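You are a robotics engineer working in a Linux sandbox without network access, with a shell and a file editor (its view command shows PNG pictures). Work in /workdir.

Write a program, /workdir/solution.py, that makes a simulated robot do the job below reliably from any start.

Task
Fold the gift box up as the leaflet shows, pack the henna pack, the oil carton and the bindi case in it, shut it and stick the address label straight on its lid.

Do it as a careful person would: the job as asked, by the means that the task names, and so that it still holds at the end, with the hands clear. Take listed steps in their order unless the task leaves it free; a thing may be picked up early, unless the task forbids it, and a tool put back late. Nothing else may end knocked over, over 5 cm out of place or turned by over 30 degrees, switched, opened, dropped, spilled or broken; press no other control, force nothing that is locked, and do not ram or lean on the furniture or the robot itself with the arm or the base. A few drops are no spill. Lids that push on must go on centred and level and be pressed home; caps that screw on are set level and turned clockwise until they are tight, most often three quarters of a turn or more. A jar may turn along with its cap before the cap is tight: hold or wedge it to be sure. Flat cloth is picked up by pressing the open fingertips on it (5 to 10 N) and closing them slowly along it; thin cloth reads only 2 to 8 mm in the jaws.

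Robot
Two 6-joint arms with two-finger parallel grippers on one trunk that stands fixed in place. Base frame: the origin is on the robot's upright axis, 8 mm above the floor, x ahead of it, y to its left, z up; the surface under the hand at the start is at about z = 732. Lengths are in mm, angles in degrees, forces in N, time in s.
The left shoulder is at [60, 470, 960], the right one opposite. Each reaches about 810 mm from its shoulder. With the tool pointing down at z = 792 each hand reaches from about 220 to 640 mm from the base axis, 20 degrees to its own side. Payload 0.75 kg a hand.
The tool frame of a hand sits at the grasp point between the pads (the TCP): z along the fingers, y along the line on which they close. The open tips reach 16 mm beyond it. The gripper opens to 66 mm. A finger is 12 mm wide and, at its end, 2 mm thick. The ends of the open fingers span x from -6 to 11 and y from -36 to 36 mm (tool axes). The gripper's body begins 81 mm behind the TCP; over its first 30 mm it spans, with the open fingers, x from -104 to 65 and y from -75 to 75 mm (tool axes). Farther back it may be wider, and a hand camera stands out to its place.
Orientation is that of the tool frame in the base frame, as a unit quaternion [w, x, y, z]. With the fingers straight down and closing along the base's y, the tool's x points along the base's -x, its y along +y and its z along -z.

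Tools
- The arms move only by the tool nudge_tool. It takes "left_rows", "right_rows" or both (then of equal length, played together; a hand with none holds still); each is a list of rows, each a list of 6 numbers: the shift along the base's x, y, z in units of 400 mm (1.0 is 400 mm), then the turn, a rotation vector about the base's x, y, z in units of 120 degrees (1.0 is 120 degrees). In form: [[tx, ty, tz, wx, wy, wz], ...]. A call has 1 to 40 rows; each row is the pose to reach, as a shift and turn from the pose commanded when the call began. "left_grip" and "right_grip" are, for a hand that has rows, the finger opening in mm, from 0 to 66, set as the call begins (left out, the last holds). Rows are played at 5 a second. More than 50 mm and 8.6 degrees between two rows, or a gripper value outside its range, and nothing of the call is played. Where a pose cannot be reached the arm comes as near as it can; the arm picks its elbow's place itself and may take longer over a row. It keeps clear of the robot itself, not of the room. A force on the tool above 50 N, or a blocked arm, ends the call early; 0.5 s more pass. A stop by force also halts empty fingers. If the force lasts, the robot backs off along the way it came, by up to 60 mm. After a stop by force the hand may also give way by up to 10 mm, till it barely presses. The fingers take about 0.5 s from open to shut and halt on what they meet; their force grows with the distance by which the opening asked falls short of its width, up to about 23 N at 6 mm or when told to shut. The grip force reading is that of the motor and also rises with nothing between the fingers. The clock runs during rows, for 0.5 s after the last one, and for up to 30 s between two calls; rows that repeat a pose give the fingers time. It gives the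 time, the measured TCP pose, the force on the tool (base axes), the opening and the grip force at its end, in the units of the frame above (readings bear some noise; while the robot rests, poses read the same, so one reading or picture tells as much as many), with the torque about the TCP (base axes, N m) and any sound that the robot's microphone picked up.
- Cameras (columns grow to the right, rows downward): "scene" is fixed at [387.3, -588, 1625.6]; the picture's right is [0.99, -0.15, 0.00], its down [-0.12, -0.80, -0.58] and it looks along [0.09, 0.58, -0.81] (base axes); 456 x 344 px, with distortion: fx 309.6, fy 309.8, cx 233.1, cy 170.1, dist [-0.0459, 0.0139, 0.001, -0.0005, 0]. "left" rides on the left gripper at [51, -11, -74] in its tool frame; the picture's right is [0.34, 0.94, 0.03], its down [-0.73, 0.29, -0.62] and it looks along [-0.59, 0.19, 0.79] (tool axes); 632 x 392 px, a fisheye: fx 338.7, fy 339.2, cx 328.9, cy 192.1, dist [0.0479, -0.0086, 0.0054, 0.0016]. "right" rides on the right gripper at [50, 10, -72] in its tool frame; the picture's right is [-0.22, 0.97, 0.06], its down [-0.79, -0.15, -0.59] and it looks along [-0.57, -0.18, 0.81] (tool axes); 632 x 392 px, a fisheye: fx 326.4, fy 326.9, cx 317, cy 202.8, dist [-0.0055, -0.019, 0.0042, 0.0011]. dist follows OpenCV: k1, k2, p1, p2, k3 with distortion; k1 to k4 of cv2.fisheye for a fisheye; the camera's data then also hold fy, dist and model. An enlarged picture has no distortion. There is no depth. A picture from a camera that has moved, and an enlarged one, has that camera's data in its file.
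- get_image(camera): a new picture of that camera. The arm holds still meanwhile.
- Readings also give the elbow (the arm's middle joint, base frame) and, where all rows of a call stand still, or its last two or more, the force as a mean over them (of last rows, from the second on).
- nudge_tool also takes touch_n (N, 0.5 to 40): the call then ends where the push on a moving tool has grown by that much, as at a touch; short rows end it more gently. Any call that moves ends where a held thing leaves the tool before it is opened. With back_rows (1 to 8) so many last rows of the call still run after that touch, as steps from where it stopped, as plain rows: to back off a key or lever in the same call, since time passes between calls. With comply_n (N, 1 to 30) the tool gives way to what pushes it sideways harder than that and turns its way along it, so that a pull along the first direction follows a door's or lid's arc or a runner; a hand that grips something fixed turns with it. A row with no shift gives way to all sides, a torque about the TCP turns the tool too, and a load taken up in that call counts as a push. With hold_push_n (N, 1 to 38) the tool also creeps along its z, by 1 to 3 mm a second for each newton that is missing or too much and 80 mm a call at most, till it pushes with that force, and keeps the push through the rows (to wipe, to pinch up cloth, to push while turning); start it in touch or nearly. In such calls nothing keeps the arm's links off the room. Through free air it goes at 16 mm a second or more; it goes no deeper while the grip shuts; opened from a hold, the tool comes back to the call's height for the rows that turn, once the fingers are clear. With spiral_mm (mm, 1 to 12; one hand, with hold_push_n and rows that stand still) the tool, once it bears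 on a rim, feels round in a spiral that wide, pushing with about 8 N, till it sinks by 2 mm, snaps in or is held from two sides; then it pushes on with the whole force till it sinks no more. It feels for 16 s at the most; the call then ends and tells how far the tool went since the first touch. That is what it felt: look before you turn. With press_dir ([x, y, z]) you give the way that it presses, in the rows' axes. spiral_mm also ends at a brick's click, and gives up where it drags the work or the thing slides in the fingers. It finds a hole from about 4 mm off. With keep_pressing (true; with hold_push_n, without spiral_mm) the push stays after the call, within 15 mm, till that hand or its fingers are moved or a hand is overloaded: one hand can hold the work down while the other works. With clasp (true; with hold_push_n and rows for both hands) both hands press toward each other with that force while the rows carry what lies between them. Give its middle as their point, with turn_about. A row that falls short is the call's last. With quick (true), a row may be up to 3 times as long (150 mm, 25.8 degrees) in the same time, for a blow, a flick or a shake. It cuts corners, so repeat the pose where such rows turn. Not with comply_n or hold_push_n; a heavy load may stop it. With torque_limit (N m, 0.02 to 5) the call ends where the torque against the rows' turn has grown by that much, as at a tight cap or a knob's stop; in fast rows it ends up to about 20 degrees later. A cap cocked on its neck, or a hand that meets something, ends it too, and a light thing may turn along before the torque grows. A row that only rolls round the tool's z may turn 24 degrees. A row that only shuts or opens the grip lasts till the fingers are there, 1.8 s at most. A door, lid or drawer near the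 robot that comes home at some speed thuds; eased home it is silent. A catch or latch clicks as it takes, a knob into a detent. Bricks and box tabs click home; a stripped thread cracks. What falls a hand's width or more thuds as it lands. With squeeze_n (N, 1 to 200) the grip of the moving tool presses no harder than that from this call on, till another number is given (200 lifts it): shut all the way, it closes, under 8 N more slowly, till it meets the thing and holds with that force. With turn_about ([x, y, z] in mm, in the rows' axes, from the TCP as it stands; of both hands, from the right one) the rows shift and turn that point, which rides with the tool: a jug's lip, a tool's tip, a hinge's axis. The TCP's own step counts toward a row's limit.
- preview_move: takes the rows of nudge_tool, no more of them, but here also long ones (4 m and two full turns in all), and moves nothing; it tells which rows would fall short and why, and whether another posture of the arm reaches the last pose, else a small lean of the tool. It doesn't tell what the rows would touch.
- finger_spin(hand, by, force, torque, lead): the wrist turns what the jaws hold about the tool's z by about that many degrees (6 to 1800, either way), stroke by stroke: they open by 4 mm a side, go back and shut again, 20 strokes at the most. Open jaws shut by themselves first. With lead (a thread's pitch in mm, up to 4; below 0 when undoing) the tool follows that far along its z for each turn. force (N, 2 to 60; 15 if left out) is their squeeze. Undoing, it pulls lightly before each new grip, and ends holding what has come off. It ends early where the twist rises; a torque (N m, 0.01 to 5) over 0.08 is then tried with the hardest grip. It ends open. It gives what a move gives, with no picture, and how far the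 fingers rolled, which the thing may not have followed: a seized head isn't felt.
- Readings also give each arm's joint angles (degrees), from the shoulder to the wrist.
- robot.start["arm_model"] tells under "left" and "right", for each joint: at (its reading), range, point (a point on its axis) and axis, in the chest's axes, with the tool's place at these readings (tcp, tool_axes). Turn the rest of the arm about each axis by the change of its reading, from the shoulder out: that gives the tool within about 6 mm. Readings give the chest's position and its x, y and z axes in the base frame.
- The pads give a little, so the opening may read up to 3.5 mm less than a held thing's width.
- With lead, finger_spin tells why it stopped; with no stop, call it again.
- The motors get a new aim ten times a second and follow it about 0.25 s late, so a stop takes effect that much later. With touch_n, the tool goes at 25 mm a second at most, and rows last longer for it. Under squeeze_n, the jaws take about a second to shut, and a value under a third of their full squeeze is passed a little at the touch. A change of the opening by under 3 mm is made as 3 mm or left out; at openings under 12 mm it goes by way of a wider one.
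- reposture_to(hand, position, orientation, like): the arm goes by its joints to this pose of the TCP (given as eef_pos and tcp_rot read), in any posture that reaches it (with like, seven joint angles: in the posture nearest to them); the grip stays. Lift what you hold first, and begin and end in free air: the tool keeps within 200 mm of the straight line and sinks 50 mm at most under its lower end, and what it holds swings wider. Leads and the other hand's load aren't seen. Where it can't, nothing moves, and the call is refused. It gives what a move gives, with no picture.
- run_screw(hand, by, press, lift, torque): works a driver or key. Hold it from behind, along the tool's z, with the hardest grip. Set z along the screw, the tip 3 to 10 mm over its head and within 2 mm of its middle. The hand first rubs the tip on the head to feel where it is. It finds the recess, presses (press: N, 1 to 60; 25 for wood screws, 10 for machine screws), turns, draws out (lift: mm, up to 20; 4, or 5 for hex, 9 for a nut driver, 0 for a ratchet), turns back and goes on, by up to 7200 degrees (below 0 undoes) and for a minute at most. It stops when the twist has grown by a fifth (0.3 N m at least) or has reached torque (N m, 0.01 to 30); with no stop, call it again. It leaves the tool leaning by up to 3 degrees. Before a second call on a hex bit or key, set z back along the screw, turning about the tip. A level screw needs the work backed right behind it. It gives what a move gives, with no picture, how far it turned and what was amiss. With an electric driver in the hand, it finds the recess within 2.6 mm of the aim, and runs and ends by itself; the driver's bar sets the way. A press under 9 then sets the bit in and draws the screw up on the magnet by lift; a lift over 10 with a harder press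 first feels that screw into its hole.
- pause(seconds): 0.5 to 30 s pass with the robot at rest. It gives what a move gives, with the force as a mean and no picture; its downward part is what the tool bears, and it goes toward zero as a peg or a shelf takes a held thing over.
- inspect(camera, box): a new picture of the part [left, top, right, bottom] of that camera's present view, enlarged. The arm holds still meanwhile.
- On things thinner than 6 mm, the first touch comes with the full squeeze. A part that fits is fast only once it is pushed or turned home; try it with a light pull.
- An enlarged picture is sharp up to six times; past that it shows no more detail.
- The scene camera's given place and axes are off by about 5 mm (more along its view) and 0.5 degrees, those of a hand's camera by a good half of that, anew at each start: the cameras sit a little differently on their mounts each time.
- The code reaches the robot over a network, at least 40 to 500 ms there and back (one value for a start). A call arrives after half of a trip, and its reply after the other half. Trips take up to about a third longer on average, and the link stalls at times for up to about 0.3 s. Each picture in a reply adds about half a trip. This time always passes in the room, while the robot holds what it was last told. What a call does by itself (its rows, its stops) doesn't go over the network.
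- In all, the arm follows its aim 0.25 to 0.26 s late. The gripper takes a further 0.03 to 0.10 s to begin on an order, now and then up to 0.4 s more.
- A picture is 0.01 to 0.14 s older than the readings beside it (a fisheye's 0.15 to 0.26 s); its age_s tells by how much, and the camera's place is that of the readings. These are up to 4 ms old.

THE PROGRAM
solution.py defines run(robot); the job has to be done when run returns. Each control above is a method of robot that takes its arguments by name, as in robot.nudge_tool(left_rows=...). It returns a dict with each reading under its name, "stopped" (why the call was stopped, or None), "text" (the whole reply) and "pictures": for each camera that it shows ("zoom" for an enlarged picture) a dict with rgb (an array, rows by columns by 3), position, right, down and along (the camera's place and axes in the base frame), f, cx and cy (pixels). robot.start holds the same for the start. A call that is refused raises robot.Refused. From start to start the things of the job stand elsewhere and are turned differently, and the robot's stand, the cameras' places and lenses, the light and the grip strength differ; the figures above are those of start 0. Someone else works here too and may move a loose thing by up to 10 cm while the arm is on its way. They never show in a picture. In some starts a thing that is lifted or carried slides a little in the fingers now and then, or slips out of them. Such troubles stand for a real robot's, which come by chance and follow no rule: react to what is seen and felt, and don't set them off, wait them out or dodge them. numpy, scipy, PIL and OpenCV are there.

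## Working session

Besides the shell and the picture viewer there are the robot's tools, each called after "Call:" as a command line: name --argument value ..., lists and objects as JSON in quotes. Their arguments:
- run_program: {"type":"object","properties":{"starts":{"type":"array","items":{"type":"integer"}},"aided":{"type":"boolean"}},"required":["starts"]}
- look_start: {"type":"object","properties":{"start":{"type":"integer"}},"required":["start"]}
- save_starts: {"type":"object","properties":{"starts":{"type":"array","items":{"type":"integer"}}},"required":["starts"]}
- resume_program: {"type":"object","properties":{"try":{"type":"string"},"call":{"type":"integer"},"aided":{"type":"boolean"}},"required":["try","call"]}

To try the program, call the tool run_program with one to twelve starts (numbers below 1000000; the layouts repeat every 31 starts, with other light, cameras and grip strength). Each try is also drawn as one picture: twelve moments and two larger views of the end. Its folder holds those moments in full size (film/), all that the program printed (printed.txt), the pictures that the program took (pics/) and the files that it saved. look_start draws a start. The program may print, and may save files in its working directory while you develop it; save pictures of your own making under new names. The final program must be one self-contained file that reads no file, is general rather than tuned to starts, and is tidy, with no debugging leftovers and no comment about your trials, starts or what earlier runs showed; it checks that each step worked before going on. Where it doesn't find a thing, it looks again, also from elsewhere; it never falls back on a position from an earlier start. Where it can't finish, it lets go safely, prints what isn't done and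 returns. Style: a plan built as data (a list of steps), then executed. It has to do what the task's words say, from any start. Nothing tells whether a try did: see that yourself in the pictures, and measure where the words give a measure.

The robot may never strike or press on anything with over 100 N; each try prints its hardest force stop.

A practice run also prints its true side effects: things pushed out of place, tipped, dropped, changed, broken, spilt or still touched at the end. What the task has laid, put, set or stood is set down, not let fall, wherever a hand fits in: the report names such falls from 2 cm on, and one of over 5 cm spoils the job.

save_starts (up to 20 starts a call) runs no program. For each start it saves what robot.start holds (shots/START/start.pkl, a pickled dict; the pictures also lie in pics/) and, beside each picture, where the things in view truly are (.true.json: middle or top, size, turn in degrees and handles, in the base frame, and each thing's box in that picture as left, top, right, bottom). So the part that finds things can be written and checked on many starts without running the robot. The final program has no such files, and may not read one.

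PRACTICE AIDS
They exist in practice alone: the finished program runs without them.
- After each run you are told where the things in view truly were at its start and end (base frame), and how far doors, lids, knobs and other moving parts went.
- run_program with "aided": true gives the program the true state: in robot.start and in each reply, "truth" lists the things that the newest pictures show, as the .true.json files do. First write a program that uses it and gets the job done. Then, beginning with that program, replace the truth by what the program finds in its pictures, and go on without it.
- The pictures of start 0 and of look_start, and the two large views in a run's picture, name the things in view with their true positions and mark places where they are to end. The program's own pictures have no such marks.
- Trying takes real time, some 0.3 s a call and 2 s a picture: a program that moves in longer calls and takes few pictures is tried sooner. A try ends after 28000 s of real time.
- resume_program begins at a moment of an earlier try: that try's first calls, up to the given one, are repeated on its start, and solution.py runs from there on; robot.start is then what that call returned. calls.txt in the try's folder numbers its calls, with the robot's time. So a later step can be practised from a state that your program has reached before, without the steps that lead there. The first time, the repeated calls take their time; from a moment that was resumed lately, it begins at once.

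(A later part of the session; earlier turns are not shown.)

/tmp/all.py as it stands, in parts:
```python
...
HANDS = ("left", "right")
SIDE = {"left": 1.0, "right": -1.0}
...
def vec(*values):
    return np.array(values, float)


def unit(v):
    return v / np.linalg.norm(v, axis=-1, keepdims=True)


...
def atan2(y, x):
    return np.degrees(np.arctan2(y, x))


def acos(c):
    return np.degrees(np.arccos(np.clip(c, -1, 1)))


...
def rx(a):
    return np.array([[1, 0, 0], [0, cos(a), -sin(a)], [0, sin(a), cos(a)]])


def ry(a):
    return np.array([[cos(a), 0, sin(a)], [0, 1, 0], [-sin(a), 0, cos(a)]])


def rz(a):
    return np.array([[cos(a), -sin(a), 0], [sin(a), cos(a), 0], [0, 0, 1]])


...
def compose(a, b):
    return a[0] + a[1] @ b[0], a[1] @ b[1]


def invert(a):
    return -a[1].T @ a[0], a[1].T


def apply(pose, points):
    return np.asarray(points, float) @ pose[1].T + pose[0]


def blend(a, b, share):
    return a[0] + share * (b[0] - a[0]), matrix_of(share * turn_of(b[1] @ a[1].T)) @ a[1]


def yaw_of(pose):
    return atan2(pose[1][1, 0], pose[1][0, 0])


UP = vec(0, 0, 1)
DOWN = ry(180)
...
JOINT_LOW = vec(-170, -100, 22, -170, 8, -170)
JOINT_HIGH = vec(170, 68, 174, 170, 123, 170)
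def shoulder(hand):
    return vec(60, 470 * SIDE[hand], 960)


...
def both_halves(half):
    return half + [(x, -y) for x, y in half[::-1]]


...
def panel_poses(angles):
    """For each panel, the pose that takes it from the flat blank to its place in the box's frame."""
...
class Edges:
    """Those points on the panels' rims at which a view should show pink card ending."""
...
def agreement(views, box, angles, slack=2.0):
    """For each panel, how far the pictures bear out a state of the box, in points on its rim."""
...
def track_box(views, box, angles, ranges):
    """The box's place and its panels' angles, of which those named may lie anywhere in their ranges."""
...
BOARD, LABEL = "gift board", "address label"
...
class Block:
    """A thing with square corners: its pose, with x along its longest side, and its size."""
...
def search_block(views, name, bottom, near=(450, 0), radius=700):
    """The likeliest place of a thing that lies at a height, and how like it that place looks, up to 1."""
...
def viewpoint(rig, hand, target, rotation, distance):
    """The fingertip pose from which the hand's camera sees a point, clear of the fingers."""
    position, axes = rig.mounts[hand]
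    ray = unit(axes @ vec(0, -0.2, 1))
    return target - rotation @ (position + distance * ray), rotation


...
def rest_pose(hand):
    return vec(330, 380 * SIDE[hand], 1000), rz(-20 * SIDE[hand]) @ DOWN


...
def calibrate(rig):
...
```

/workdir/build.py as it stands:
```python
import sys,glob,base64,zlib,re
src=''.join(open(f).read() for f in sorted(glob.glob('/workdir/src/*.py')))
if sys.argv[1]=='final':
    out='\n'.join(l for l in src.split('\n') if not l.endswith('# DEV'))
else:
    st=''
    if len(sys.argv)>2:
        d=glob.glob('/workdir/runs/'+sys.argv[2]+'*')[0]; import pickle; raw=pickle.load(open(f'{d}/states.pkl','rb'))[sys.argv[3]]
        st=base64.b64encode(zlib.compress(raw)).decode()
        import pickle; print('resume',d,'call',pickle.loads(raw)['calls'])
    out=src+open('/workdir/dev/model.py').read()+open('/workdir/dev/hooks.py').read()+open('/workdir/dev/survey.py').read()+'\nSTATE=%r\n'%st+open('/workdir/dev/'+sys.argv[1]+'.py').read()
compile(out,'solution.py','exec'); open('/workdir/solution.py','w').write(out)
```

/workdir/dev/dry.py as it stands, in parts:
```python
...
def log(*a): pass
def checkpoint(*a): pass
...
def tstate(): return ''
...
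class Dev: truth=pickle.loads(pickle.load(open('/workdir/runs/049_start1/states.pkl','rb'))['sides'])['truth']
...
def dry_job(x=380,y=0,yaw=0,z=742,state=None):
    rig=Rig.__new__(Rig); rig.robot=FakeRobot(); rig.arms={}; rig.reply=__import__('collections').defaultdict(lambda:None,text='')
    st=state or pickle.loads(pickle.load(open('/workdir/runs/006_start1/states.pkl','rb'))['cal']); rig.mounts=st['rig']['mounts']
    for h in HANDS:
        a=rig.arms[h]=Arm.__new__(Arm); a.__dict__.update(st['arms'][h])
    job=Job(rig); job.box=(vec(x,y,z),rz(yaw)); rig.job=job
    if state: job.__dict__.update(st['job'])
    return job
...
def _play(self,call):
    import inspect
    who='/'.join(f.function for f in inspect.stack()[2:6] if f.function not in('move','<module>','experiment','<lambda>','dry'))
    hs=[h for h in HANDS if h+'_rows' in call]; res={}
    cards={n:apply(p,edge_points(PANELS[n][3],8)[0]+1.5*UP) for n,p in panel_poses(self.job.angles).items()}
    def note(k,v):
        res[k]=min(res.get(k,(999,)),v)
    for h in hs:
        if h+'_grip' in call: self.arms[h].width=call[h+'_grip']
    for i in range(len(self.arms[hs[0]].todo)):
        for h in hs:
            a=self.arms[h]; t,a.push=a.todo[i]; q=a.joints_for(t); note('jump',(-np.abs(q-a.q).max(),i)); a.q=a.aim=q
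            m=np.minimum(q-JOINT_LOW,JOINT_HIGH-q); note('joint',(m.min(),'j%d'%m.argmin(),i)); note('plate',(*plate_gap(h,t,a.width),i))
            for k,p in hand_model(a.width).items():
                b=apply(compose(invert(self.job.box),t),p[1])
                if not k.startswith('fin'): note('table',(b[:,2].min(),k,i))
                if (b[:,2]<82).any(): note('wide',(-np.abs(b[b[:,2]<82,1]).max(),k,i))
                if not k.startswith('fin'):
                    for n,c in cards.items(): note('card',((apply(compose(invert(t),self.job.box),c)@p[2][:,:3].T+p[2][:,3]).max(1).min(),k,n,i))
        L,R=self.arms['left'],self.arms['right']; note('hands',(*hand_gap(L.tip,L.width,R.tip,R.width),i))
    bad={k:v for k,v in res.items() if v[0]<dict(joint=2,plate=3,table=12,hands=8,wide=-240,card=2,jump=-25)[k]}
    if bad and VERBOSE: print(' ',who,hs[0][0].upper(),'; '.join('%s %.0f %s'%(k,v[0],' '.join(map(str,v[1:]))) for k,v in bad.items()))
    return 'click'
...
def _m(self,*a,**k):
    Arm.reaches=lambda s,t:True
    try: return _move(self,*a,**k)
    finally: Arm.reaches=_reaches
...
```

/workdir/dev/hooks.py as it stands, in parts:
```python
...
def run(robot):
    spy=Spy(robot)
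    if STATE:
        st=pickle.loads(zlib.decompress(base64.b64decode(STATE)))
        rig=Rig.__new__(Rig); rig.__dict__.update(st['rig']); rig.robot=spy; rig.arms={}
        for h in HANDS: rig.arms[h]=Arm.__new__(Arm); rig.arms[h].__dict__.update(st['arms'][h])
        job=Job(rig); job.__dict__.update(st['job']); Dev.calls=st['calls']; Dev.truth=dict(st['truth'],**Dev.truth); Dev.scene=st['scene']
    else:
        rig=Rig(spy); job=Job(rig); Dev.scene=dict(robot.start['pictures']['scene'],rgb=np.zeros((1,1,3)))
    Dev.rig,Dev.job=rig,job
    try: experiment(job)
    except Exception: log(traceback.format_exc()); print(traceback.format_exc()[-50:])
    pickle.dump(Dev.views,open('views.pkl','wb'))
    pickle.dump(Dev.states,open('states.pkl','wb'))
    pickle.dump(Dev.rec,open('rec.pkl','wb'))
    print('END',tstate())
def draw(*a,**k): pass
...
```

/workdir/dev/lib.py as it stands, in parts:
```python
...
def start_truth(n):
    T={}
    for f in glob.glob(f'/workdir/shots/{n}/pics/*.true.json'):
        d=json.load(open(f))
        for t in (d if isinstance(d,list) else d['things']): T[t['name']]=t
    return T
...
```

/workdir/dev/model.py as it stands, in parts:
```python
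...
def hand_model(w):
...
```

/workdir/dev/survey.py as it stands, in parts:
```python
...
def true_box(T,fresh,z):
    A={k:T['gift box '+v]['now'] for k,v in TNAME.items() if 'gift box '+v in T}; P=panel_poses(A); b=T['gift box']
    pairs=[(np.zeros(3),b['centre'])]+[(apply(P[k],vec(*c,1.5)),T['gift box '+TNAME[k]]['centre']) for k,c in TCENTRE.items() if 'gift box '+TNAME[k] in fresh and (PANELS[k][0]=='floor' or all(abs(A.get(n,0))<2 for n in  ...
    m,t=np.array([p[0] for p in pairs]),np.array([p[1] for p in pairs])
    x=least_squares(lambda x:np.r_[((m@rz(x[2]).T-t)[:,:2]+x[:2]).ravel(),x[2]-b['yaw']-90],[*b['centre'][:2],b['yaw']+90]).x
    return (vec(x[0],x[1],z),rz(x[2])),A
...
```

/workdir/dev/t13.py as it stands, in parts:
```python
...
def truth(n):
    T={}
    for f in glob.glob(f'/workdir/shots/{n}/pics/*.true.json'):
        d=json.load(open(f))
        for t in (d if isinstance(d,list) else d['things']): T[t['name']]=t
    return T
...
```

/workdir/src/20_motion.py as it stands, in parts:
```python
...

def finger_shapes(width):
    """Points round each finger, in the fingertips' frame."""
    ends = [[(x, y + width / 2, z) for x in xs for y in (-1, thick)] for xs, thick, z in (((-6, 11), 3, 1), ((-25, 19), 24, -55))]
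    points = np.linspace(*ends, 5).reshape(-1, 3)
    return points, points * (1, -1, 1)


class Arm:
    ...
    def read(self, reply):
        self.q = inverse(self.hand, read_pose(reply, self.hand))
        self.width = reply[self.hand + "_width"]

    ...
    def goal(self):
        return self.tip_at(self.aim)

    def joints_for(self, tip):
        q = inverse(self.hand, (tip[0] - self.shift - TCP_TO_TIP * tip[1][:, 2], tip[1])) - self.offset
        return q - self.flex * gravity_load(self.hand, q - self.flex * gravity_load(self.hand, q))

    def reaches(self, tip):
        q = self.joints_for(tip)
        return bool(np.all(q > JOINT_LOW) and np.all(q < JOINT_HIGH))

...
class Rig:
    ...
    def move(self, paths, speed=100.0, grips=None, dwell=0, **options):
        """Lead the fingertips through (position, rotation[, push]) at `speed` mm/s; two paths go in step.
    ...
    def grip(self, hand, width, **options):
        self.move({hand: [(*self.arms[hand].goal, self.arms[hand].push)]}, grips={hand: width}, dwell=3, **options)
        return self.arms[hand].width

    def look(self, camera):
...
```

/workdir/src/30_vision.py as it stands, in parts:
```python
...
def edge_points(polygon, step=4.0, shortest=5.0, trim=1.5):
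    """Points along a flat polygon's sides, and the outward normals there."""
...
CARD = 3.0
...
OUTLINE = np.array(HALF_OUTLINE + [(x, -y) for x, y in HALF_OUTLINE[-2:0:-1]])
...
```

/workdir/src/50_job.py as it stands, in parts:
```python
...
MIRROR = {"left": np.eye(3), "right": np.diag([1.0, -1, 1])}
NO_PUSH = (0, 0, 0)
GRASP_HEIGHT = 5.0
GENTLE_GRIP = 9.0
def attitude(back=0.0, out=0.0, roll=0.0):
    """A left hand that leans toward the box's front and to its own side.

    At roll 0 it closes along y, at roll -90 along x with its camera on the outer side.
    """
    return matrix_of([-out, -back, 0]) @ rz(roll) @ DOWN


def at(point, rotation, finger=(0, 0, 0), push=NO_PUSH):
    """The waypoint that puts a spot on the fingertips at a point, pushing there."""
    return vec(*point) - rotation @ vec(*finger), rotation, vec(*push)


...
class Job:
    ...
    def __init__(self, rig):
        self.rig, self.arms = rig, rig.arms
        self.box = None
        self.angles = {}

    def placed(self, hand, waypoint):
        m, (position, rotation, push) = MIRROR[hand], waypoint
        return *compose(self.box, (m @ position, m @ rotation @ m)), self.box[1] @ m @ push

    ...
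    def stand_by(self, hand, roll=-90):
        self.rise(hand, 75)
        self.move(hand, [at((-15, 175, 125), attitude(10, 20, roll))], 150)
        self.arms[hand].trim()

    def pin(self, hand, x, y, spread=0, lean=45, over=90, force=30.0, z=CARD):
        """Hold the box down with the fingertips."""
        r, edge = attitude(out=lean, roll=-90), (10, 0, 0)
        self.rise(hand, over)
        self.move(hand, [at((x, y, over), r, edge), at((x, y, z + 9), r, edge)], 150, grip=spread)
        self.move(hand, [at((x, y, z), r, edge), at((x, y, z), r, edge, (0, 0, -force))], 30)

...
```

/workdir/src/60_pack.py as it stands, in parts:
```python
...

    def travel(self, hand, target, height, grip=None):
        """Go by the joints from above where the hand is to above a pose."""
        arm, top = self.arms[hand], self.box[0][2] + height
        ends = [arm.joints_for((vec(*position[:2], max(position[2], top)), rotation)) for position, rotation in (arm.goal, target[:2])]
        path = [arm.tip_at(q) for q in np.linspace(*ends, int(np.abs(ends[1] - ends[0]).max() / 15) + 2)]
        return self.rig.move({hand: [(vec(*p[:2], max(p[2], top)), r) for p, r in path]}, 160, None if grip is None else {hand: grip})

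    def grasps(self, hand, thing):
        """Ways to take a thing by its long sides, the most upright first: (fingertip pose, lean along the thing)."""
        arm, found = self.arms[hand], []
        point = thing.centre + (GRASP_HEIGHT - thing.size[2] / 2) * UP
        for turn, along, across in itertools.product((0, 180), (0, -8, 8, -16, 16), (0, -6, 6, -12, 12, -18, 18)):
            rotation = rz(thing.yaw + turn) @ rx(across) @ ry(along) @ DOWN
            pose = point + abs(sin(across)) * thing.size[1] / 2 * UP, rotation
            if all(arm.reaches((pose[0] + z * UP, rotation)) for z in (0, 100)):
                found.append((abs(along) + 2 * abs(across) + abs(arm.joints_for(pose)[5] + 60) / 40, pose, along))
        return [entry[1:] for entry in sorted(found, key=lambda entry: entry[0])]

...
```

View /workdir/pics/m.png

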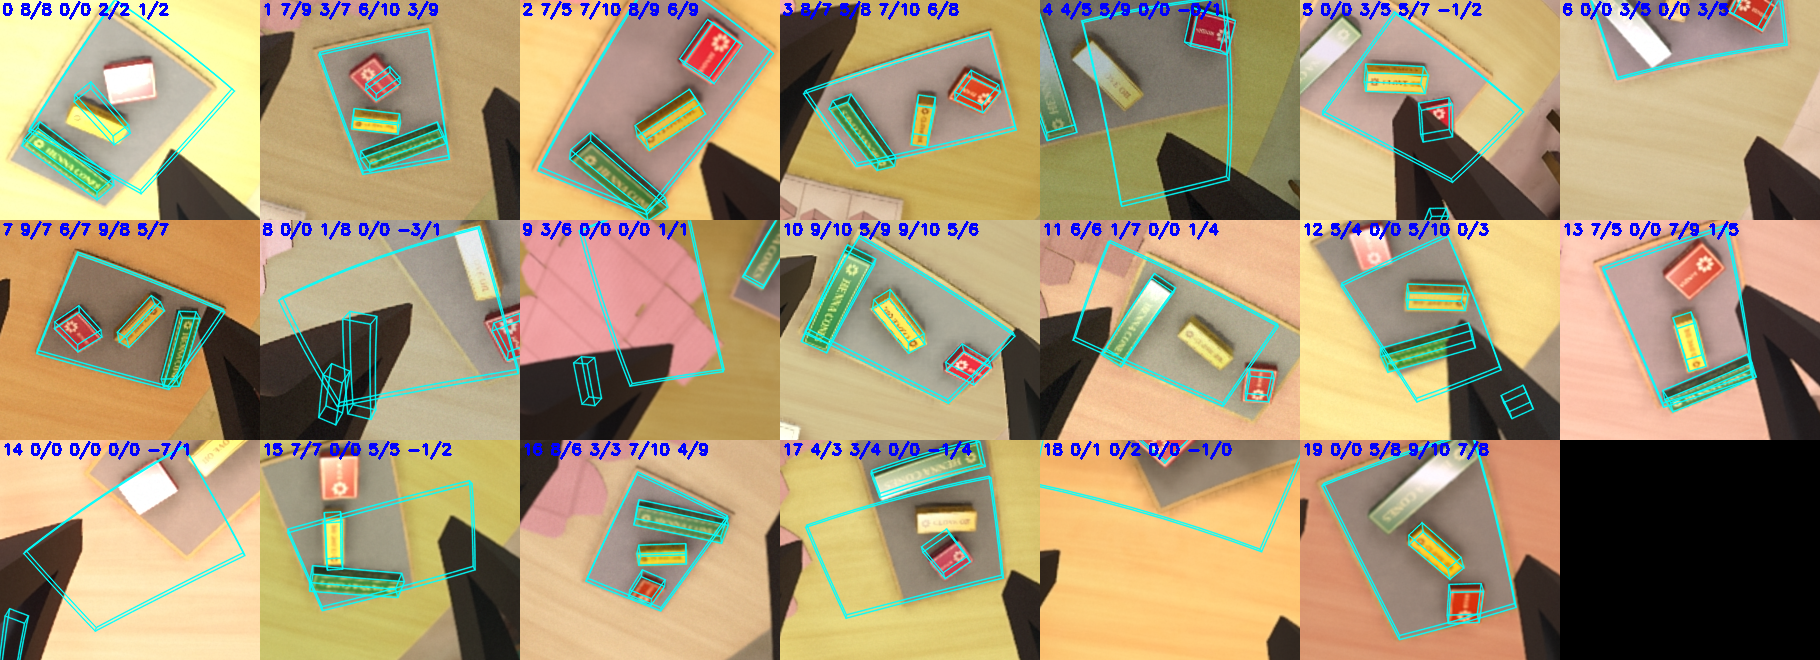

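```bash
cd /workdir && python3 - <<'E'
s=open('src/20_motion.py').read()
s=s.replace('''def finger_shapes(width):''','''# Boxes round the fingers, the rail, the camera, its mount and the wrist, in the fingertips' frame.
HAND_PARTS = np.array([((-19, -50, -40), (16, 50, 0)), ((-29, -61, -90), (27, 61, -40)), ((-38, -78, -120), (20, 78, -90)),
                       ((35, -30, -125), (65, 30, -86)), ((-110, -24, -155), (-40, 24, -110)), ((-32, -32, -245), (32, 32, -120))])
BODY = np.array([(x, y, z) for y in range(-660, 661, 15)
                 for x, z in ((80, 888), (110, 888), (140, 888), (171, 888), (171, 860), (171, 830), (171, 800))], float)


def clearance(tip, points):
    """How far a hand keeps from the nearest of some points."""
    points = apply(invert(tip), points)[:, None]
    return np.maximum(HAND_PARTS[:, 0] - points, points - HAND_PARTS[:, 1]).max(-1).min()


def finger_shapes(width):''')
open('src/20_motion.py','w').write(s)
s=open('src/50_job.py').read()
s=s.replace('''        self.angles = {}
''','''        self.angles = {}
        self.things = {}
''')
i=s.index('    def pin(self')
open('src/50_job.py','w').write(s[:i].rstrip()+'\n')
open('src/56_fold.py','w').write('\n    # ------------------------------------------------------------ folding\n\n'+s[i:])
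s=open('src/60_pack.py').read()
i,j=s.index('    def travel'),s.index('    def grasps')
trav=s[i:j]; open('src/60_pack.py','w').write(s[:i]+s[j:])
open('src/50_job.py','a').write('\n'+trav.rstrip()+'\n')
E
cat > src/52_look.py <<'E'

    # ------------------------------------------------------------ looking

    def obstacles(self):
        """Points on the robot's body and on the box."""
        poses = panel_poses(self.angles).values()
        return np.vstack([BODY] + [apply(compose(self.box, pose), points[::2]) for pose, (points, _) in zip(poses, Edges.RIMS)])

    def look_round(self, hand, target, distance):
        """Pictures of a place, each from as new a direction as the arm allows."""
        arm, obstacles, choices, rays = self.arms[hand], self.obstacles(), [], [vec(0, 0, 1)]
        bearing = atan2(*(target - shoulder(hand))[1::-1])
        for lean, tilt, roll in itertools.product(range(-30, 50, 15), range(-30, 31, 15), (-110, -70, -30, 10, 50, 90)):
            tip = viewpoint(self.rig, hand, target, rz(bearing) @ ry(lean) @ rx(tilt) @ rz(roll * SIDE[hand]) @ DOWN, distance)
            q, ray = arm.joints_for(tip), unit(target - compose(tip, self.rig.mounts[hand])[0])
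            if (ray[2] < -0.72 and tip[0][2] > self.box[0][2] + 105 and abs(q[3]) < 80 and np.all(q > JOINT_LOW + 10)
                    and np.all(q < JOINT_HIGH - 8) and clearance(tip, obstacles) > 30):
                choices.append((tip, q, ray))
        while choices:
            merits = [min(45, *(acos(ray @ other) for other in rays)) - 0.3 * acos(-ray[2]) - 0.06 * np.abs(q - arm.q).sum()
                      for _, q, ray in choices]
            tip, _, ray = choices.pop(int(np.argmax(merits)))
            rays.append(ray)
            self.travel(hand, tip, 105, grip=66)
            self.rig.move({hand: [tip]})
            yield self.rig.look(hand)

    def overview(self, hand):
        """Two pictures of the table on a hand's own side."""
        views = []
        for x, lean in ((250, 22), (380, 8)):
            self.rig.move({hand: [(vec(x, 340 * SIDE[hand], 1030), rz(-20 * SIDE[hand]) @ ry(lean) @ DOWN)]}, 160, {hand: 66}, 1)
            views.append(self.rig.look(hand))
        return views
E
cat > src/54_place.py <<'E'

    # ------------------------------------------------------------ making room

    def room(self, pose, low, high):
        """How far two outlines in the box's frame keep from the gift board and from the label feeder."""
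        feeder = Block("", compose(self.things[LABEL].pose, (vec(32, 0, 0), np.eye(3))), vec(142, 120, 0))
        return min((np.abs(apply(compose(invert(block.pose), pose), points)) - block.size / 2)[:, :2].max(1).min()
                   for block, points in ((self.things[BOARD], low), (feeder, high)))

    def best_place(self, xs, ys, yaws, low, high, cost):
        """The cheapest place for the box at which the hands have room."""
        low, high = edge_points(low, 8)[0], edge_points(high, 15)[0]
        places = [(vec(x, y, self.box[0][2]), rz(yaw)) for x, y, yaw in itertools.product(xs, ys, yaws)]
        return min(places, key=lambda pose: cost(*pose[0][:2], yaw_of(pose)) + 4 * max(0, 14 - self.room(pose, low, high)))

    def folding_place(self):
        """Where the nearer hand reaches the lid's far end, no nearer to the table's edge than the blank lies now."""
        def cost(x, y, yaw):
            pose, hand = (vec(x, y, self.box[0][2]), rz(yaw)), "left" if y > 0 else "right"
            stretch = np.linalg.norm(apply(pose, MIRROR[hand] @ FARTHEST_WRIST) - shoulder(hand))
            pried = apply(compose(invert(self.box), pose), [(-104, 32 * SIDE[hand], 0), (-50, -182, 0), (-104, 0, 0)])
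            return 0.3 * abs(x - 375) + 0.1 * abs(y) + abs(yaw) + 2 * max(0, stretch - 565) + 2 * max(0, -106 - pried[:, 0].min())

        return self.best_place(range(369, 406, 6), range(-100, 101, 5), (-8, -4, 0, 4), OUTLINE,
                               both_halves([(-115, 200), (-60, 265), (90, 265), (130, 235), (250, 140)]), cost)

    def slide_blank(self, place):
        """Slide the flat blank to a place under the fingertips of both hands, by the roomiest way."""
        start, rim = self.box, edge_points(OUTLINE, 8)[0]
        corners = [blend(start, place, 0.5)] + [(vec(a[0][0], b[0][1], a[0][2]), turned[1])
                                                for a, b in ((start, place), (place, start)) for turned in (start, place)]
        ways = [[blend(a, b, t) for a, b in ((start, corner), (corner, place)) for t in (0.25, 0.5, 0.75, 1)] for corner in corners]
        way = max(ways, key=lambda way: min(8, *(self.room(pose, rim, rim) for pose in way)))
        r, edge, paths = attitude(0, 24, -90), (10, 0, 0), {hand: [] for hand in HANDS}
        self.move(HANDS, [at((30, 115, 110), r, edge), at((30, 115, 12), r, edge)], 150, grip=24)
        self.move(HANDS, [at((30, 115, CARD), r, edge), at((30, 115, CARD), r, edge, -10 * UP)], 30)
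        for hand in HANDS:
            last = self.arms[hand].goal[0]
            for self.box in way:
                position, rotation, push = self.placed(hand, at((30, 115, CARD), r, edge, -10 * UP))
                paths[hand].append((position, rotation, push + 3.5 * (position - last) / (np.linalg.norm(position - last) + 0.5)))
                last = position
        self.rig.move(paths, 40, dwell=2)
        self.move(HANDS, [at((30, 115, 8), r, edge), at((30, 115, 75), r, edge)], 100)
E
python3 - <<'E'
exec(open('/workdir/dev/lib.py').read())
REC=pickle.load(open('/workdir/dev/steps.pkl','rb'))
W=np.array([t[0]-215.8*t[1][:,2] for h,t,w in REC['back'] if h=='left'])
for y in (20,40,80):
    d=np.linalg.norm(W+vec(375,y,735)-shoulder('left'),axis=1); print(y,W[d.argmax()],d.max())
print(np.linalg.norm(apply((vec(386,36,745),rz(-3)),W)-shoulder('left'),axis=1).max())
E
```

```text
20 [115.36  66.03 194.61] 577.5540461456383
40 [115.36  66.03 194.61] 564.4552682533609
80 [115.36  70.03 284.61] 539.5799720061277
582.865055026935
```

```bash
cd /workdir && sed -i 's/^GRASP_HEIGHT = 5.0/FARTHEST_WRIST = vec(115, 66, 195)\nGRASP_HEIGHT = 5.0/' src/50_job.py && cat >> dev/survey.py <<'E'
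def true_block(name,T=None):
    t=(T or Dev.truth)[name]; s=vec(*t['size']); yaw=t['yaw']
    if s[1]>s[0]: s=s[[1,0,2]]; yaw+=90
    return Block(name,(vec(*t['centre']),rz(yaw)),s)
GOODS=('henna pack','bindi case','oil carton')
E
cat > dev/e6.py <<'E'
def err(job,tag):
    b,A=true_box(Dev.truth,Dev.fresh,Dev.truth['gift box']['centre'][2]-1.5); log(tag,job.box[0],'%.1f'%yaw_of(job.box),'err',job.box[0]-b[0],'%.1f'%(yaw_of(job.box)-yaw_of(b)))
def experiment(job):
    rig=job.rig; Dev.quiet=True; job.box=calibrate(rig); err(job,'cal'); checkpoint('cal')
    job.overview('left'); c=np.mean([true_block(g).pose[0] for g in GOODS],0)
    V=list(itertools.islice(job.look_round('left',c,270),4)); job.travel('left',rest_pose('left'),105)
    job.overview('right'); list(itertools.islice(job.look_round('right',true_block(LABEL).pose[0],200),3)); job.travel('right',rest_pose('right'),105)
    log('board truth',BOARD in Dev.truth)
    job.things={LABEL:true_block(LABEL),BOARD:true_block(BOARD) if BOARD in Dev.truth else search_block(V,BOARD,job.box[0][2],c,60)[0]}
    place=job.folding_place(); log('place',place[0],yaw_of(place)); Dev.quiet=False
    job.slide_blank(place); job.things={}
    for h in HANDS: rig.grip(h,66); job.stand_by(h)
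    V=[rig.look(h) for h in HANDS]; job.box,_=track_box(V,job.box,{},{}); err(job,'slid'); log(agreement(V,job.box,{}).sum()); checkpoint('slid')
E
python3 - <<'E'
s=open('/workdir/dev/hooks.py').read()
s=s.replace("print('END',tstate())","log('END',tstate())")
open('/workdir/dev/hooks.py','w').write(s)
E
cat > dev/t21.py <<'E'
import sys; sys.argv=['x']
exec(open('/workdir/dev/dry.py').read())
for n in range(20):
    T=start_truth(n); b=T['gift box']; job=dry_job(*b['centre'][:2],b['yaw']+90,b['centre'][2]-1.5)
    G=[true_block(g,T) for g in GOODS if g in T]; c=np.mean([g.pose[0] for g in G],0)
    job.overview('left'); a=len(list(itertools.islice(job.look_round('left',c,270),4))); job.travel('left',rest_pose('left'),105)
    job.overview('right'); a2=len(list(itertools.islice(job.look_round('right',true_block(LABEL,T).pose[0],200),3))); job.travel('right',rest_pose('right'),105)
    d=G[0].pose[0]-G[1].pose[0]
    job.things={LABEL:true_block(LABEL,T),BOARD:Block('',(c,rz(atan2(d[1],d[0]))),vec(235,155,8))}
    p=job.folding_place(); print(n,a,a2,job.box[0],b['yaw']+90,'->',p[0],round(yaw_of(p))); job.slide_blank(p)
    for h in HANDS: job.stand_by(h)
E
sed -i 's/wide=-240/wide=-2400/' dev/dry.py; python3 dev/t21.py; python3 build.py e6
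```

```text
0 4 3 [367.   45.  732.5] 18.0 -> [375.   40.  732.5] 0
1 4 3 [384.   35.  743.5] -3.0 -> [381.  -35.  743.5] -4
2 4 3 [312.  -44.  732.5] -2.0 -> [375.  -40.  732.5] 0
3 4 3 [294.  -52.  744.5] -7.0 -> [375.  -40.  744.5] 0
4 4 3 [ 319.  -152.   731.5] 7.0 -> [369.  -70.  731.5] 0
5 4 3 [305.  -57.  738.5] -8.0 -> [375.  -65.  738.5] 0
6 4 3 [293.  -26.  734.5] 7.0 -> [369.  -35.  734.5] 0
7 4 3 [372.  -31.  736.5] 17.0 -> [375.   40.  736.5] 0
8 4 3 [335.    2.  749.5] 2.0 -> [369.   15.  749.5] 4
9 4 3 [356.   79.  748.5] -29.0 -> [381.   70.  748.5] -4
10 4 3 [300.  -40.  744.5] -7.0 -> [369.  -30.  744.5] -8
11 4 3 [373.   26.  739.5] -11.0 -> [369.  -20.  739.5] -4
12 4 3 [324.  -16.  742.5] -1.0 -> [369.  -35.  742.5] 0
13 4 3 [ 376.  -114.   748.5] -10.0 -> [381.  -80.  748.5] 0
14 4 3 [341.  -29.  748.5] 19.0 -> [369.   75.  748.5] -4
15 4 3 [ 342.  -157.   737.5] 19.0 -> [375.  -85.  737.5] 0
16 4 3 [318.  -61.  744.5] 0.0 -> [369.  -90.  744.5] 4
17 4 3 [400.   96.  742.5] 27.0 -> [405.  100.  742.5] 4
  _m/slide_blank L joint -11 j1 22
  _m/slide_blank L joint -12 j1 1
  _m/slide_blank L joint -5 j1 0
18 4 3 [299.   14.  738.5] 1.0 -> [ 381.  -100.   738.5] -8
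19 4 3 [324.  -14.  742.5] 0.0 -> [369.   35.  742.5] 0
```

```bash
cd /workdir && python3 - <<'E'
import sys; sys.argv=['x']
exec(open('/workdir/dev/dry.py').read())
REC=pickle.load(open('/workdir/dev/steps.pkl','rb'))
for n in ('front','back','earsR','raiseR','rollR','wings'):
    P=np.vstack([apply(t,m[1]) for h,t,w in REC[n] if h=='right' for m in hand_model(w).values()]); P=P[P[:,2]<78]
    print(n,[int(np.abs(P[np.abs(P[:,0]-x)<10,1]).max(initial=0)) for x in range(-120,161,20)])
E
python3 - <<'E'
s=open('/workdir/src/54_place.py').read()
s=s.replace("both_halves([(-115, 200), (-60, 265), (90, 265), (130, 235), (250, 140)])","both_halves([(-115, 200), (-45, 260), (30, 260), (40, 232), (125, 215), (135, 150), (250, 130)])")
s=s.replace("low, high = edge_points(low, 8)[0], edge_points(high, 15)[0]","low, high = (np.vstack([edge_points(outline, 10)[0] * share for share in (0.6, 1)]) for outline in (low, high))")
open('/workdir/src/54_place.py','w').write(s)
E
python3 dev/t21.py | grep -v '^[0-8] \|^1[0-356] '; python3 build.py e6
```

```text
front [0, 0, 0, 142, 157, 182, 189, 197, 197, 197, 197, 144, 157, 0, 0]
back [0, 0, 205, 205, 255, 258, 251, 255, 210, 206, 205, 162, 159, 0, 0]
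earsR [206, 207, 209, 216, 216, 216, 244, 241, 238, 244, 232, 226, 225, 0, 0]
raiseR [143, 207, 207, 207, 199, 0, 205, 205, 205, 0, 0, 0, 0, 0, 0]
rollR [0, 0, 0, 116, 137, 206, 206, 0, 0, 0, 0, 0, 0, 0, 0]
wings [0, 0, 0, 0, 0, 0, 0, 0, 0, 0, 0, 0, 0, 0, 0]
9 4 3 [356.   79.  748.5] -29.0 -> [375.   40.  748.5] 0
14 4 3 [341.  -29.  748.5] 19.0 -> [375.   55.  748.5] 0
17 4 3 [400.   96.  742.5] 27.0 -> [405.  100.  742.5] 4
  _m/slide_blank L joint -11 j1 22
  _m/slide_blank L joint -12 j1 1
  _m/slide_blank L joint -5 j1 0
18 4 3 [299.   14.  738.5] 1.0 -> [369.   30.  738.5] 0
19 4 3 [324.  -14.  742.5] 0.0 -> [375.  -40.  742.5] 0
```

```bash
cd /workdir && python3 - <<'E'
s=open('/workdir/src/54_place.py').read()
i=s.index("        r, edge, paths =")
s=s[:i]+'''        r, paths = attitude(0, 24, -90), {}
        for hand in HANDS:
            for x, y in ((20, 125), (0, 170), (-35, 170), (75, 105)):
                paths[hand] = [self.placed(hand, at((x, y, CARD), r, (10, 0, 0)), pose)[:2] for pose in [start] + way]
                if all(self.arms[hand].reaches(tip, 6) and clearance(tip, BODY) > 15 for tip in paths[hand]):
                    break
        self.rig.move({hand: [(p + z * UP, r) for z in (105, 9)] for hand, ((p, r), *_) in paths.items()}, 150, dict.fromkeys(HANDS, 24))
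        self.rig.move({hand: [(p, r, force * UP) for force in (0, -10)] for hand, ((p, r), *_) in paths.items()}, 30)
        self.rig.move({hand: [(*b, 3.5 * (b[0] - a[0]) / (np.linalg.norm(b[0] - a[0]) + 0.5) - 10 * UP) for a, b in zip(path, path[1:])]
                       for hand, path in paths.items()}, 40, dwell=2)
        self.rig.move({hand: [(p + z * UP, r) for z in (5, 72)] for hand, (*_, (p, r)) in paths.items()})
        self.box = place
'''
open('/workdir/src/54_place.py','w').write(s)
s=open('/workdir/src/50_job.py').read()
s=s.replace('''    def placed(self, hand, waypoint):
        m, (position, rotation, push) = MIRROR[hand], waypoint
        return *compose(self.box, (m @ position, m @ rotation @ m)), self.box[1] @ m @ push''','''    def placed(self, hand, waypoint, frame=None):
        m, frame, (position, rotation, push) = MIRROR[hand], frame or self.box, waypoint
        return *compose(frame, (m @ position, m @ rotation @ m)), frame[1] @ m @ push''')
open('/workdir/src/50_job.py','w').write(s)
s=open('/workdir/src/20_motion.py').read()
s=s.replace('''    def reaches(self, tip):
        q = self.joints_for(tip)
        return bool(np.all(q > JOINT_LOW) and np.all(q < JOINT_HIGH))''','''    def reaches(self, tip, margin=0.0):
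        q = self.joints_for(tip)
        return bool(np.all(q > JOINT_LOW + margin) and np.all(q < JOINT_HIGH - margin))''')
open('/workdir/src/20_motion.py','w').write(s)
s=open('/workdir/src/52_look.py').read()
s=s.replace('''abs(q[3]) < 80 and np.all(q > JOINT_LOW + 10)
                    and np.all(q < JOINT_HIGH - 8) and''','''abs(q[3]) < 80
                    and arm.reaches(tip, 9) and''')
open('/workdir/src/52_look.py','w').write(s)
E
sed -i 's/Arm.reaches=lambda s,t:True/Arm.reaches=lambda s,t,m=0:True/' dev/dry.py
python3 dev/t21.py | grep -v '^[0-9]'; python3 build.py e6
```

```text
(no output)
```

Call:
run_program --starts '[0,2,4,6,9,11,13,14,15,16,17,19]' --aided true

```text
start 0: the program ran to its end; ended at 127 s after 78 calls; force stops 0; side effects: none; picture: runs/055_start0/film.png
truly, at the start (base frame, mm): gift box middle [367.0, 45.0, 734.0], turned -72.0 degrees; henna pack middle [540.0, 341.0, 749.0], turned 67.0 degrees; gift box inside top [371.0, 46.0, 735.0], turned -72.0 degrees; oil carton middle [470.0, 352.0, 752.0], turned 85.0 degrees; bindi case middle [412.0, 369.0, 748.0], turned 121.0 degrees; address label middle [425.0, -357.0, 808.0], turned -62.0 degrees; gift box right front ear middle [326.0, -80.0, 734.0], turned to -0.0 degrees (shut 90.0, open 0.0); gift box right outer wall middle [402.0, -65.0, 734.0], turned to -0.0 degrees (shut 90.0, open 0.0); gift box right wall top middle [411.0, -93.0, 734.0], turned to -0.0 degrees (shut 90.0, open 0.0); gift box right inner wall middle [419.0, -121.0, 734.0], turned to -0.0 degrees (shut 90.0, open 0.0); gift box front wall middle [293.0, 22.0, 734.0], turned to 0.0 degrees (shut 90.0, open 0.0); gift box right back ear middle [472.0, -34.0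, 734.0], turned to 0.0 degrees (shut 90.0, open 0.0); gift box back wall middle [441.0, 69.0, 734.0], turned to -0.0 degrees (shut 90.0, open 0.0); gift box left inner wall middle [314.0, 211.0, 734.0], turned to -0.0 degrees (shut 90.0, open 0.0); gift box right lid wing middle [544.0, 0.0, 734.0], turned to 0.0 degrees (shut 90.0, open 0.0); gift box left wall top middle [323.0, 183.0, 734.0], turned to -0.0 degrees (shut 90.0, open 0.0)
truly, at the end (base frame, mm): gift box middle [367.0, 45.0, 734.0], turned -72.0 degrees; henna pack middle [540.0, 341.0, 749.0], turned 67.0 degrees; gift box inside top [371.0, 46.0, 735.0], turned -72.0 degrees; oil carton middle [470.0, 352.0, 752.0], turned 85.0 degrees; bindi case middle [412.0, 369.0, 748.0], turned 121.0 degrees; address label middle [425.0, -357.0, 808.0], turned -62.0 degrees; gift box left outer wall middle [332.0, 155.0, 734.0], turned to -0.0 degrees (shut 90.0, open 0.0); gift box right outer wall middle [402.0, -65.0, 734.0], turned to -0.0 degrees (shut 90.0, open 0.0); gift box left wall top middle [323.0, 183.0, 734.0], turned to -0.0 degrees (shut 90.0, open 0.0); gift box right wall top middle [411.0, -93.0, 734.0], turned to -0.0 degrees (shut 90.0, open 0.0); gift box left inner wall middle [314.0, 211.0, 734.0], turned to -0.0 degrees (shut 90.0, open 0.0); gift box right inner wall middle [419.0, -121.0, 734.0], turned to -0.0 degrees (shut 90.0, open 0.0); gift box left back ear middle [407.0, 170.0, 734.0], turned to 0.0 degrees (shut 90.0, open 0.0); gift box right back ear middle [472.0, -34.0, 734.0], turned to 0.0 degrees (shut 90.0, open 0.0); gift box left front ear middle [261.0, 124.0, 734.0], turned to -0.0 degrees (shut 90.0, open 0.0); gift box right front ear middle [326.0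, -80.0, 734.0], turned to -0.0 degrees (shut 90.0, open 0.0)
truly, parts that move: gift box right front ear turns from 90 (shut) to 0 (open) degrees: -0 at the start, -0 to -0 on the way, -0 at the end; gift box right outer wall turns from 90 (shut) to 0 (open) degrees: -0 at the start, -0 to -0 on the way, -0 at the end; gift box right wall top turns from 90 (shut) to 0 (open) degrees: -0 at the start, -0 to -0 on the way, -0 at the end; gift box right inner wall turns from 90 (shut) to 0 (open) degrees: -0 at the start, -0 to -0 on the way, -0 at the end; gift box front wall turns from 90 (shut) to 0 (open) degrees: 0 at the start, 0 to 0 on the way, 0 at the end; gift box right back ear turns from 90 (shut) to 0 (open) degrees: 0 at the start, 0 to 0 on the way, 0 at the end; gift box back wall turns from 90 (shut) to 0 (open) degrees: -0 at the start, -0 to -0 on the way, -0 at the end; gift box left inner wall turns from 90 (shut) to 0 (open) degrees: -0 at the start, -0 to -0 on the way, -0 at the end
th>.Block'>: import of module '<run_path>' failed

start 2: the program ran to its end; ended at 130 s after 77 calls; force stops 0; side effects: none; picture: runs/055_start2/film.png
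truly, at the start (base frame, mm): gift box middle [312.0, -44.0, 734.0], turned -92.0 degrees; henna pack middle [542.0, 218.0, 749.0], turned 53.0 degrees; gift box inside top [316.0, -44.0, 736.0], turned -92.0 degrees; oil carton middle [458.0, 249.0, 752.0], turned 137.0 degrees; bindi case middle [383.0, 272.0, 748.0], turned -21.0 degrees; address label middle [319.0, -390.0, 808.0], turned -98.0 degrees; gift box left inner wall middle [319.0, 129.0, 734.0], turned to -0.0 degrees (shut 90.0, open 0.0); gift box left wall top middle [318.0, 100.0, 734.0], turned to -0.0 degrees (shut 90.0, open 0.0); gift board middle [457.0, 234.0, 737.0], turned -110.0 degrees; gift box left back ear middle [393.0, 60.0, 734.0], turned to 0.0 degrees (shut 90.0, open 0.0); gift box left outer wall middle [317.0, 71.0, 734.0], turned to -0.0 degrees (shut 90.0, open 0.0); gift box left lid wing middle [471.0, 46.0, 734.0], turned to 0.0 degrees (shut 90.0, open 0.0); gift box left front ear middle [240.0, 66.0, 734.0], turned to -0.0 degrees (shut 90.0, open 0.0); gift box back wall middle [391.0, -47.0, 734.0], turned to -0.0 degrees (shut 90.0, open 0.0); gift box lid middle [467.0, -50.0, 734.0], turned to -0.0 degrees (shut 90.0, open 0.0); gift box front wall middle [235.0, -42.0, 734.0], turned to 0.0 degrees (shut 90.0, open 0.0)
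truly, at the end (base frame, mm): gift box middle [312.0, -44.0, 734.0], turned -92.0 degrees; henna pack middle [542.0, 218.0, 749.0], turned 53.0 degrees; gift box inside top [316.0, -44.0, 736.0], turned -92.0 degrees; oil carton middle [458.0, 249.0, 752.0], turned 137.0 degrees; bindi case middle [383.0, 272.0, 748.0], turned -21.0 degrees; address label middle [319.0, -390.0, 808.0], turned -98.0 degrees; gift box right outer wall middle [308.0, -159.0, 734.0], turned to -0.0 degrees (shut 90.0, open 0.0); gift box left outer wall middle [317.0, 71.0, 734.0], turned to -0.0 degrees (shut 90.0, open 0.0); gift box left wall top middle [318.0, 100.0, 734.0], turned to -0.0 degrees (shut 90.0, open 0.0); gift box right wall top middle [307.0, -189.0, 734.0], turned to -0.0 degrees (shut 90.0, open 0.0); gift box left inner wall middle [319.0, 129.0, 734.0], turned to -0.0 degrees (shut 90.0, open 0.0); gift box right inner wall middle [306.0, -218.0, 734.0], turned to -0.0 degrees (shut 90.0, open 0.0); gift box right back ear middle [385.0, -154.0, 734.0], turned to 0.0 degrees (shut 90.0, open 0.0); gift box left back ear middle [393.0, 60.0, 734.0], turned to 0.0 degrees (shut 90.0, open 0.0); gift box left front ear middle [240.0, 66.0, 734.0], turned to -0.0 degrees (shut 90.0, open 0.0); gift box right front ear middle [232.0, -149.0, 734.0], turned to -0.0 degrees (shut 90.0, open 0.0)
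truly, parts that move: gift box left inner wall turns from 90 (shut) to 0 (open) degrees: -0 at the start, -0 to -0 on the way, -0 at the end; gift box left wall top turns from 90 (shut) to 0 (open) degrees: -0 at the start, -0 to -0 on the way, -0 at the end; gift box left back ear turns from 90 (shut) to 0 (open) degrees: 0 at the start, 0 to 0 on the way, 0 at the end; gift box left outer wall turns from 90 (shut) to 0 (open) degrees: -0 at the start, -0 to -0 on the way, -0 at the end; gift box left lid wing turns from 90 (shut) to 0 (open) degrees: 0 at the start, 0 to 0 on the way, 0 at the end; gift box left front ear turns from 90 (shut) to 0 (open) degrees: -0 at the start, -0 to -0 on the way, -0 at the end; gift box back wall turns from 90 (shut) to 0 (open) degrees: -0 at the start, -0 to -0 on the way, -0 at the end; gift box lid turns from 90 (shut) to 0 (open) degrees: -0 at the start, -0 to -0 on the way, -0 at the end
th>.Block'>: import of module '<run_path>' failed

start 4: the program ran to its end; ended at 121 s after 77 calls; force stops 0; side effects: none; picture: runs/055_start4/film.png
truly, at the start (base frame, mm): gift box middle [319.0, -152.0, 733.0], turned -83.0 degrees; henna pack middle [439.0, 193.0, 747.0], turned -153.0 degrees; gift box inside top [323.0, -152.0, 734.0], turned -83.0 degrees; oil carton middle [421.0, 252.0, 751.0], turned 56.0 degrees; bindi case middle [354.0, 344.0, 746.0], turned -85.0 degrees; address label middle [396.0, -400.0, 806.0], turned -120.0 degrees; gift box back wall middle [396.0, -143.0, 733.0], turned to -0.0 degrees (shut 90.0, open 0.0); gift box right back ear middle [407.0, -250.0, 733.0], turned to 0.0 degrees (shut 90.0, open 0.0); gift board middle [404.0, 267.0, 735.0], turned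 -155.0 degrees; gift box lid middle [472.0, -134.0, 733.0], turned to -0.0 degrees (shut 90.0, open 0.0); gift box right outer wall middle [332.0, -267.0, 733.0], turned to -0.0 degrees (shut 90.0, open 0.0); gift box right lid wing middle [484.0, -230.0, 733.0], turned to 0.0 degrees (shut 90.0, open 0.0); gift box left back ear middle [382.0, -37.0, 733.0], turned to 0.0 degrees (shut 90.0, open 0.0); gift box right wall top middle [335.0, -296.0, 733.0], turned to -0.0 degrees (shut 90.0, open 0.0); gift box front wall middle [241.0, -161.0, 733.0], turned to 0.0 degrees (shut 90.0, open 0.0); gift box left lid wing middle [462.0, -39.0, 733.0], turned to 0.0 degrees (shut 90.0, open 0.0)
truly, at the end (base frame, mm): gift box middle [319.0, -152.0, 733.0], turned -83.0 degrees; henna pack middle [439.0, 193.0, 747.0], turned -153.0 degrees; gift box inside top [323.0, -152.0, 734.0], turned -83.0 degrees; oil carton middle [421.0, 252.0, 751.0], turned 56.0 degrees; bindi case middle [354.0, 344.0, 746.0], turned -85.0 degrees; address label middle [396.0, -400.0, 806.0], turned -120.0 degrees; gift box right outer wall middle [332.0, -267.0, 733.0], turned to -0.0 degrees (shut 90.0, open 0.0); gift box left outer wall middle [305.0, -38.0, 733.0], turned to -0.0 degrees (shut 90.0, open 0.0); gift box right wall top middle [335.0, -296.0, 733.0], turned to -0.0 degrees (shut 90.0, open 0.0); gift box left wall top middle [302.0, -8.0, 733.0], turned to -0.0 degrees (shut 90.0, open 0.0); gift box left inner wall middle [298.0, 20.0, 733.0], turned to -0.0 degrees (shut 90.0, open 0.0); gift box right inner wall middle [339.0, -325.0, 733.0], turned to -0.0 degrees (shut 90.0, open 0.0); gift box left back ear middle [382.0, -37.0, 733.0], turned to 0.0 degrees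 (shut 90.0, open 0.0); gift box right back ear middle [407.0, -250.0, 733.0], turned to 0.0 degrees (shut 90.0, open 0.0); gift box right front ear middle [255.0, -268.0, 733.0], turned to -0.0 degrees (shut 90.0, open 0.0); gift box left front ear middle [230.0, -55.0, 733.0], turned to -0.0 degrees (shut 90.0, open 0.0)
truly, parts that move: gift box back wall turns from 90 (shut) to 0 (open) degrees: -0 at the start, -0 to -0 on the way, -0 at the end; gift box right back ear turns from 90 (shut) to 0 (open) degrees: 0 at the start, 0 to 0 on the way, 0 at the end; gift box lid turns from 90 (shut) to 0 (open) degrees: -0 at the start, -0 to -0 on the way, -0 at the end; gift box right outer wall turns from 90 (shut) to 0 (open) degrees: -0 at the start, -0 to -0 on the way, -0 at the end; gift box right lid wing turns from 90 (shut) to 0 (open) degrees: 0 at the start, 0 to 0 on the way, 0 at the end; gift box left back ear turns from 90 (shut) to 0 (open) degrees: 0 at the start, 0 to 0 on the way, 0 at the end; gift box right wall top turns from 90 (shut) to 0 (open) degrees: -0 at the start, -0 to -0 on the way, -0 at the end; gift box front wall turns from 90 (shut) to 0 (open) degrees: 0 at the start, 0 to 0 on the way, 0 at the end
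th>.Block'>: import of module '<run_path>' failed

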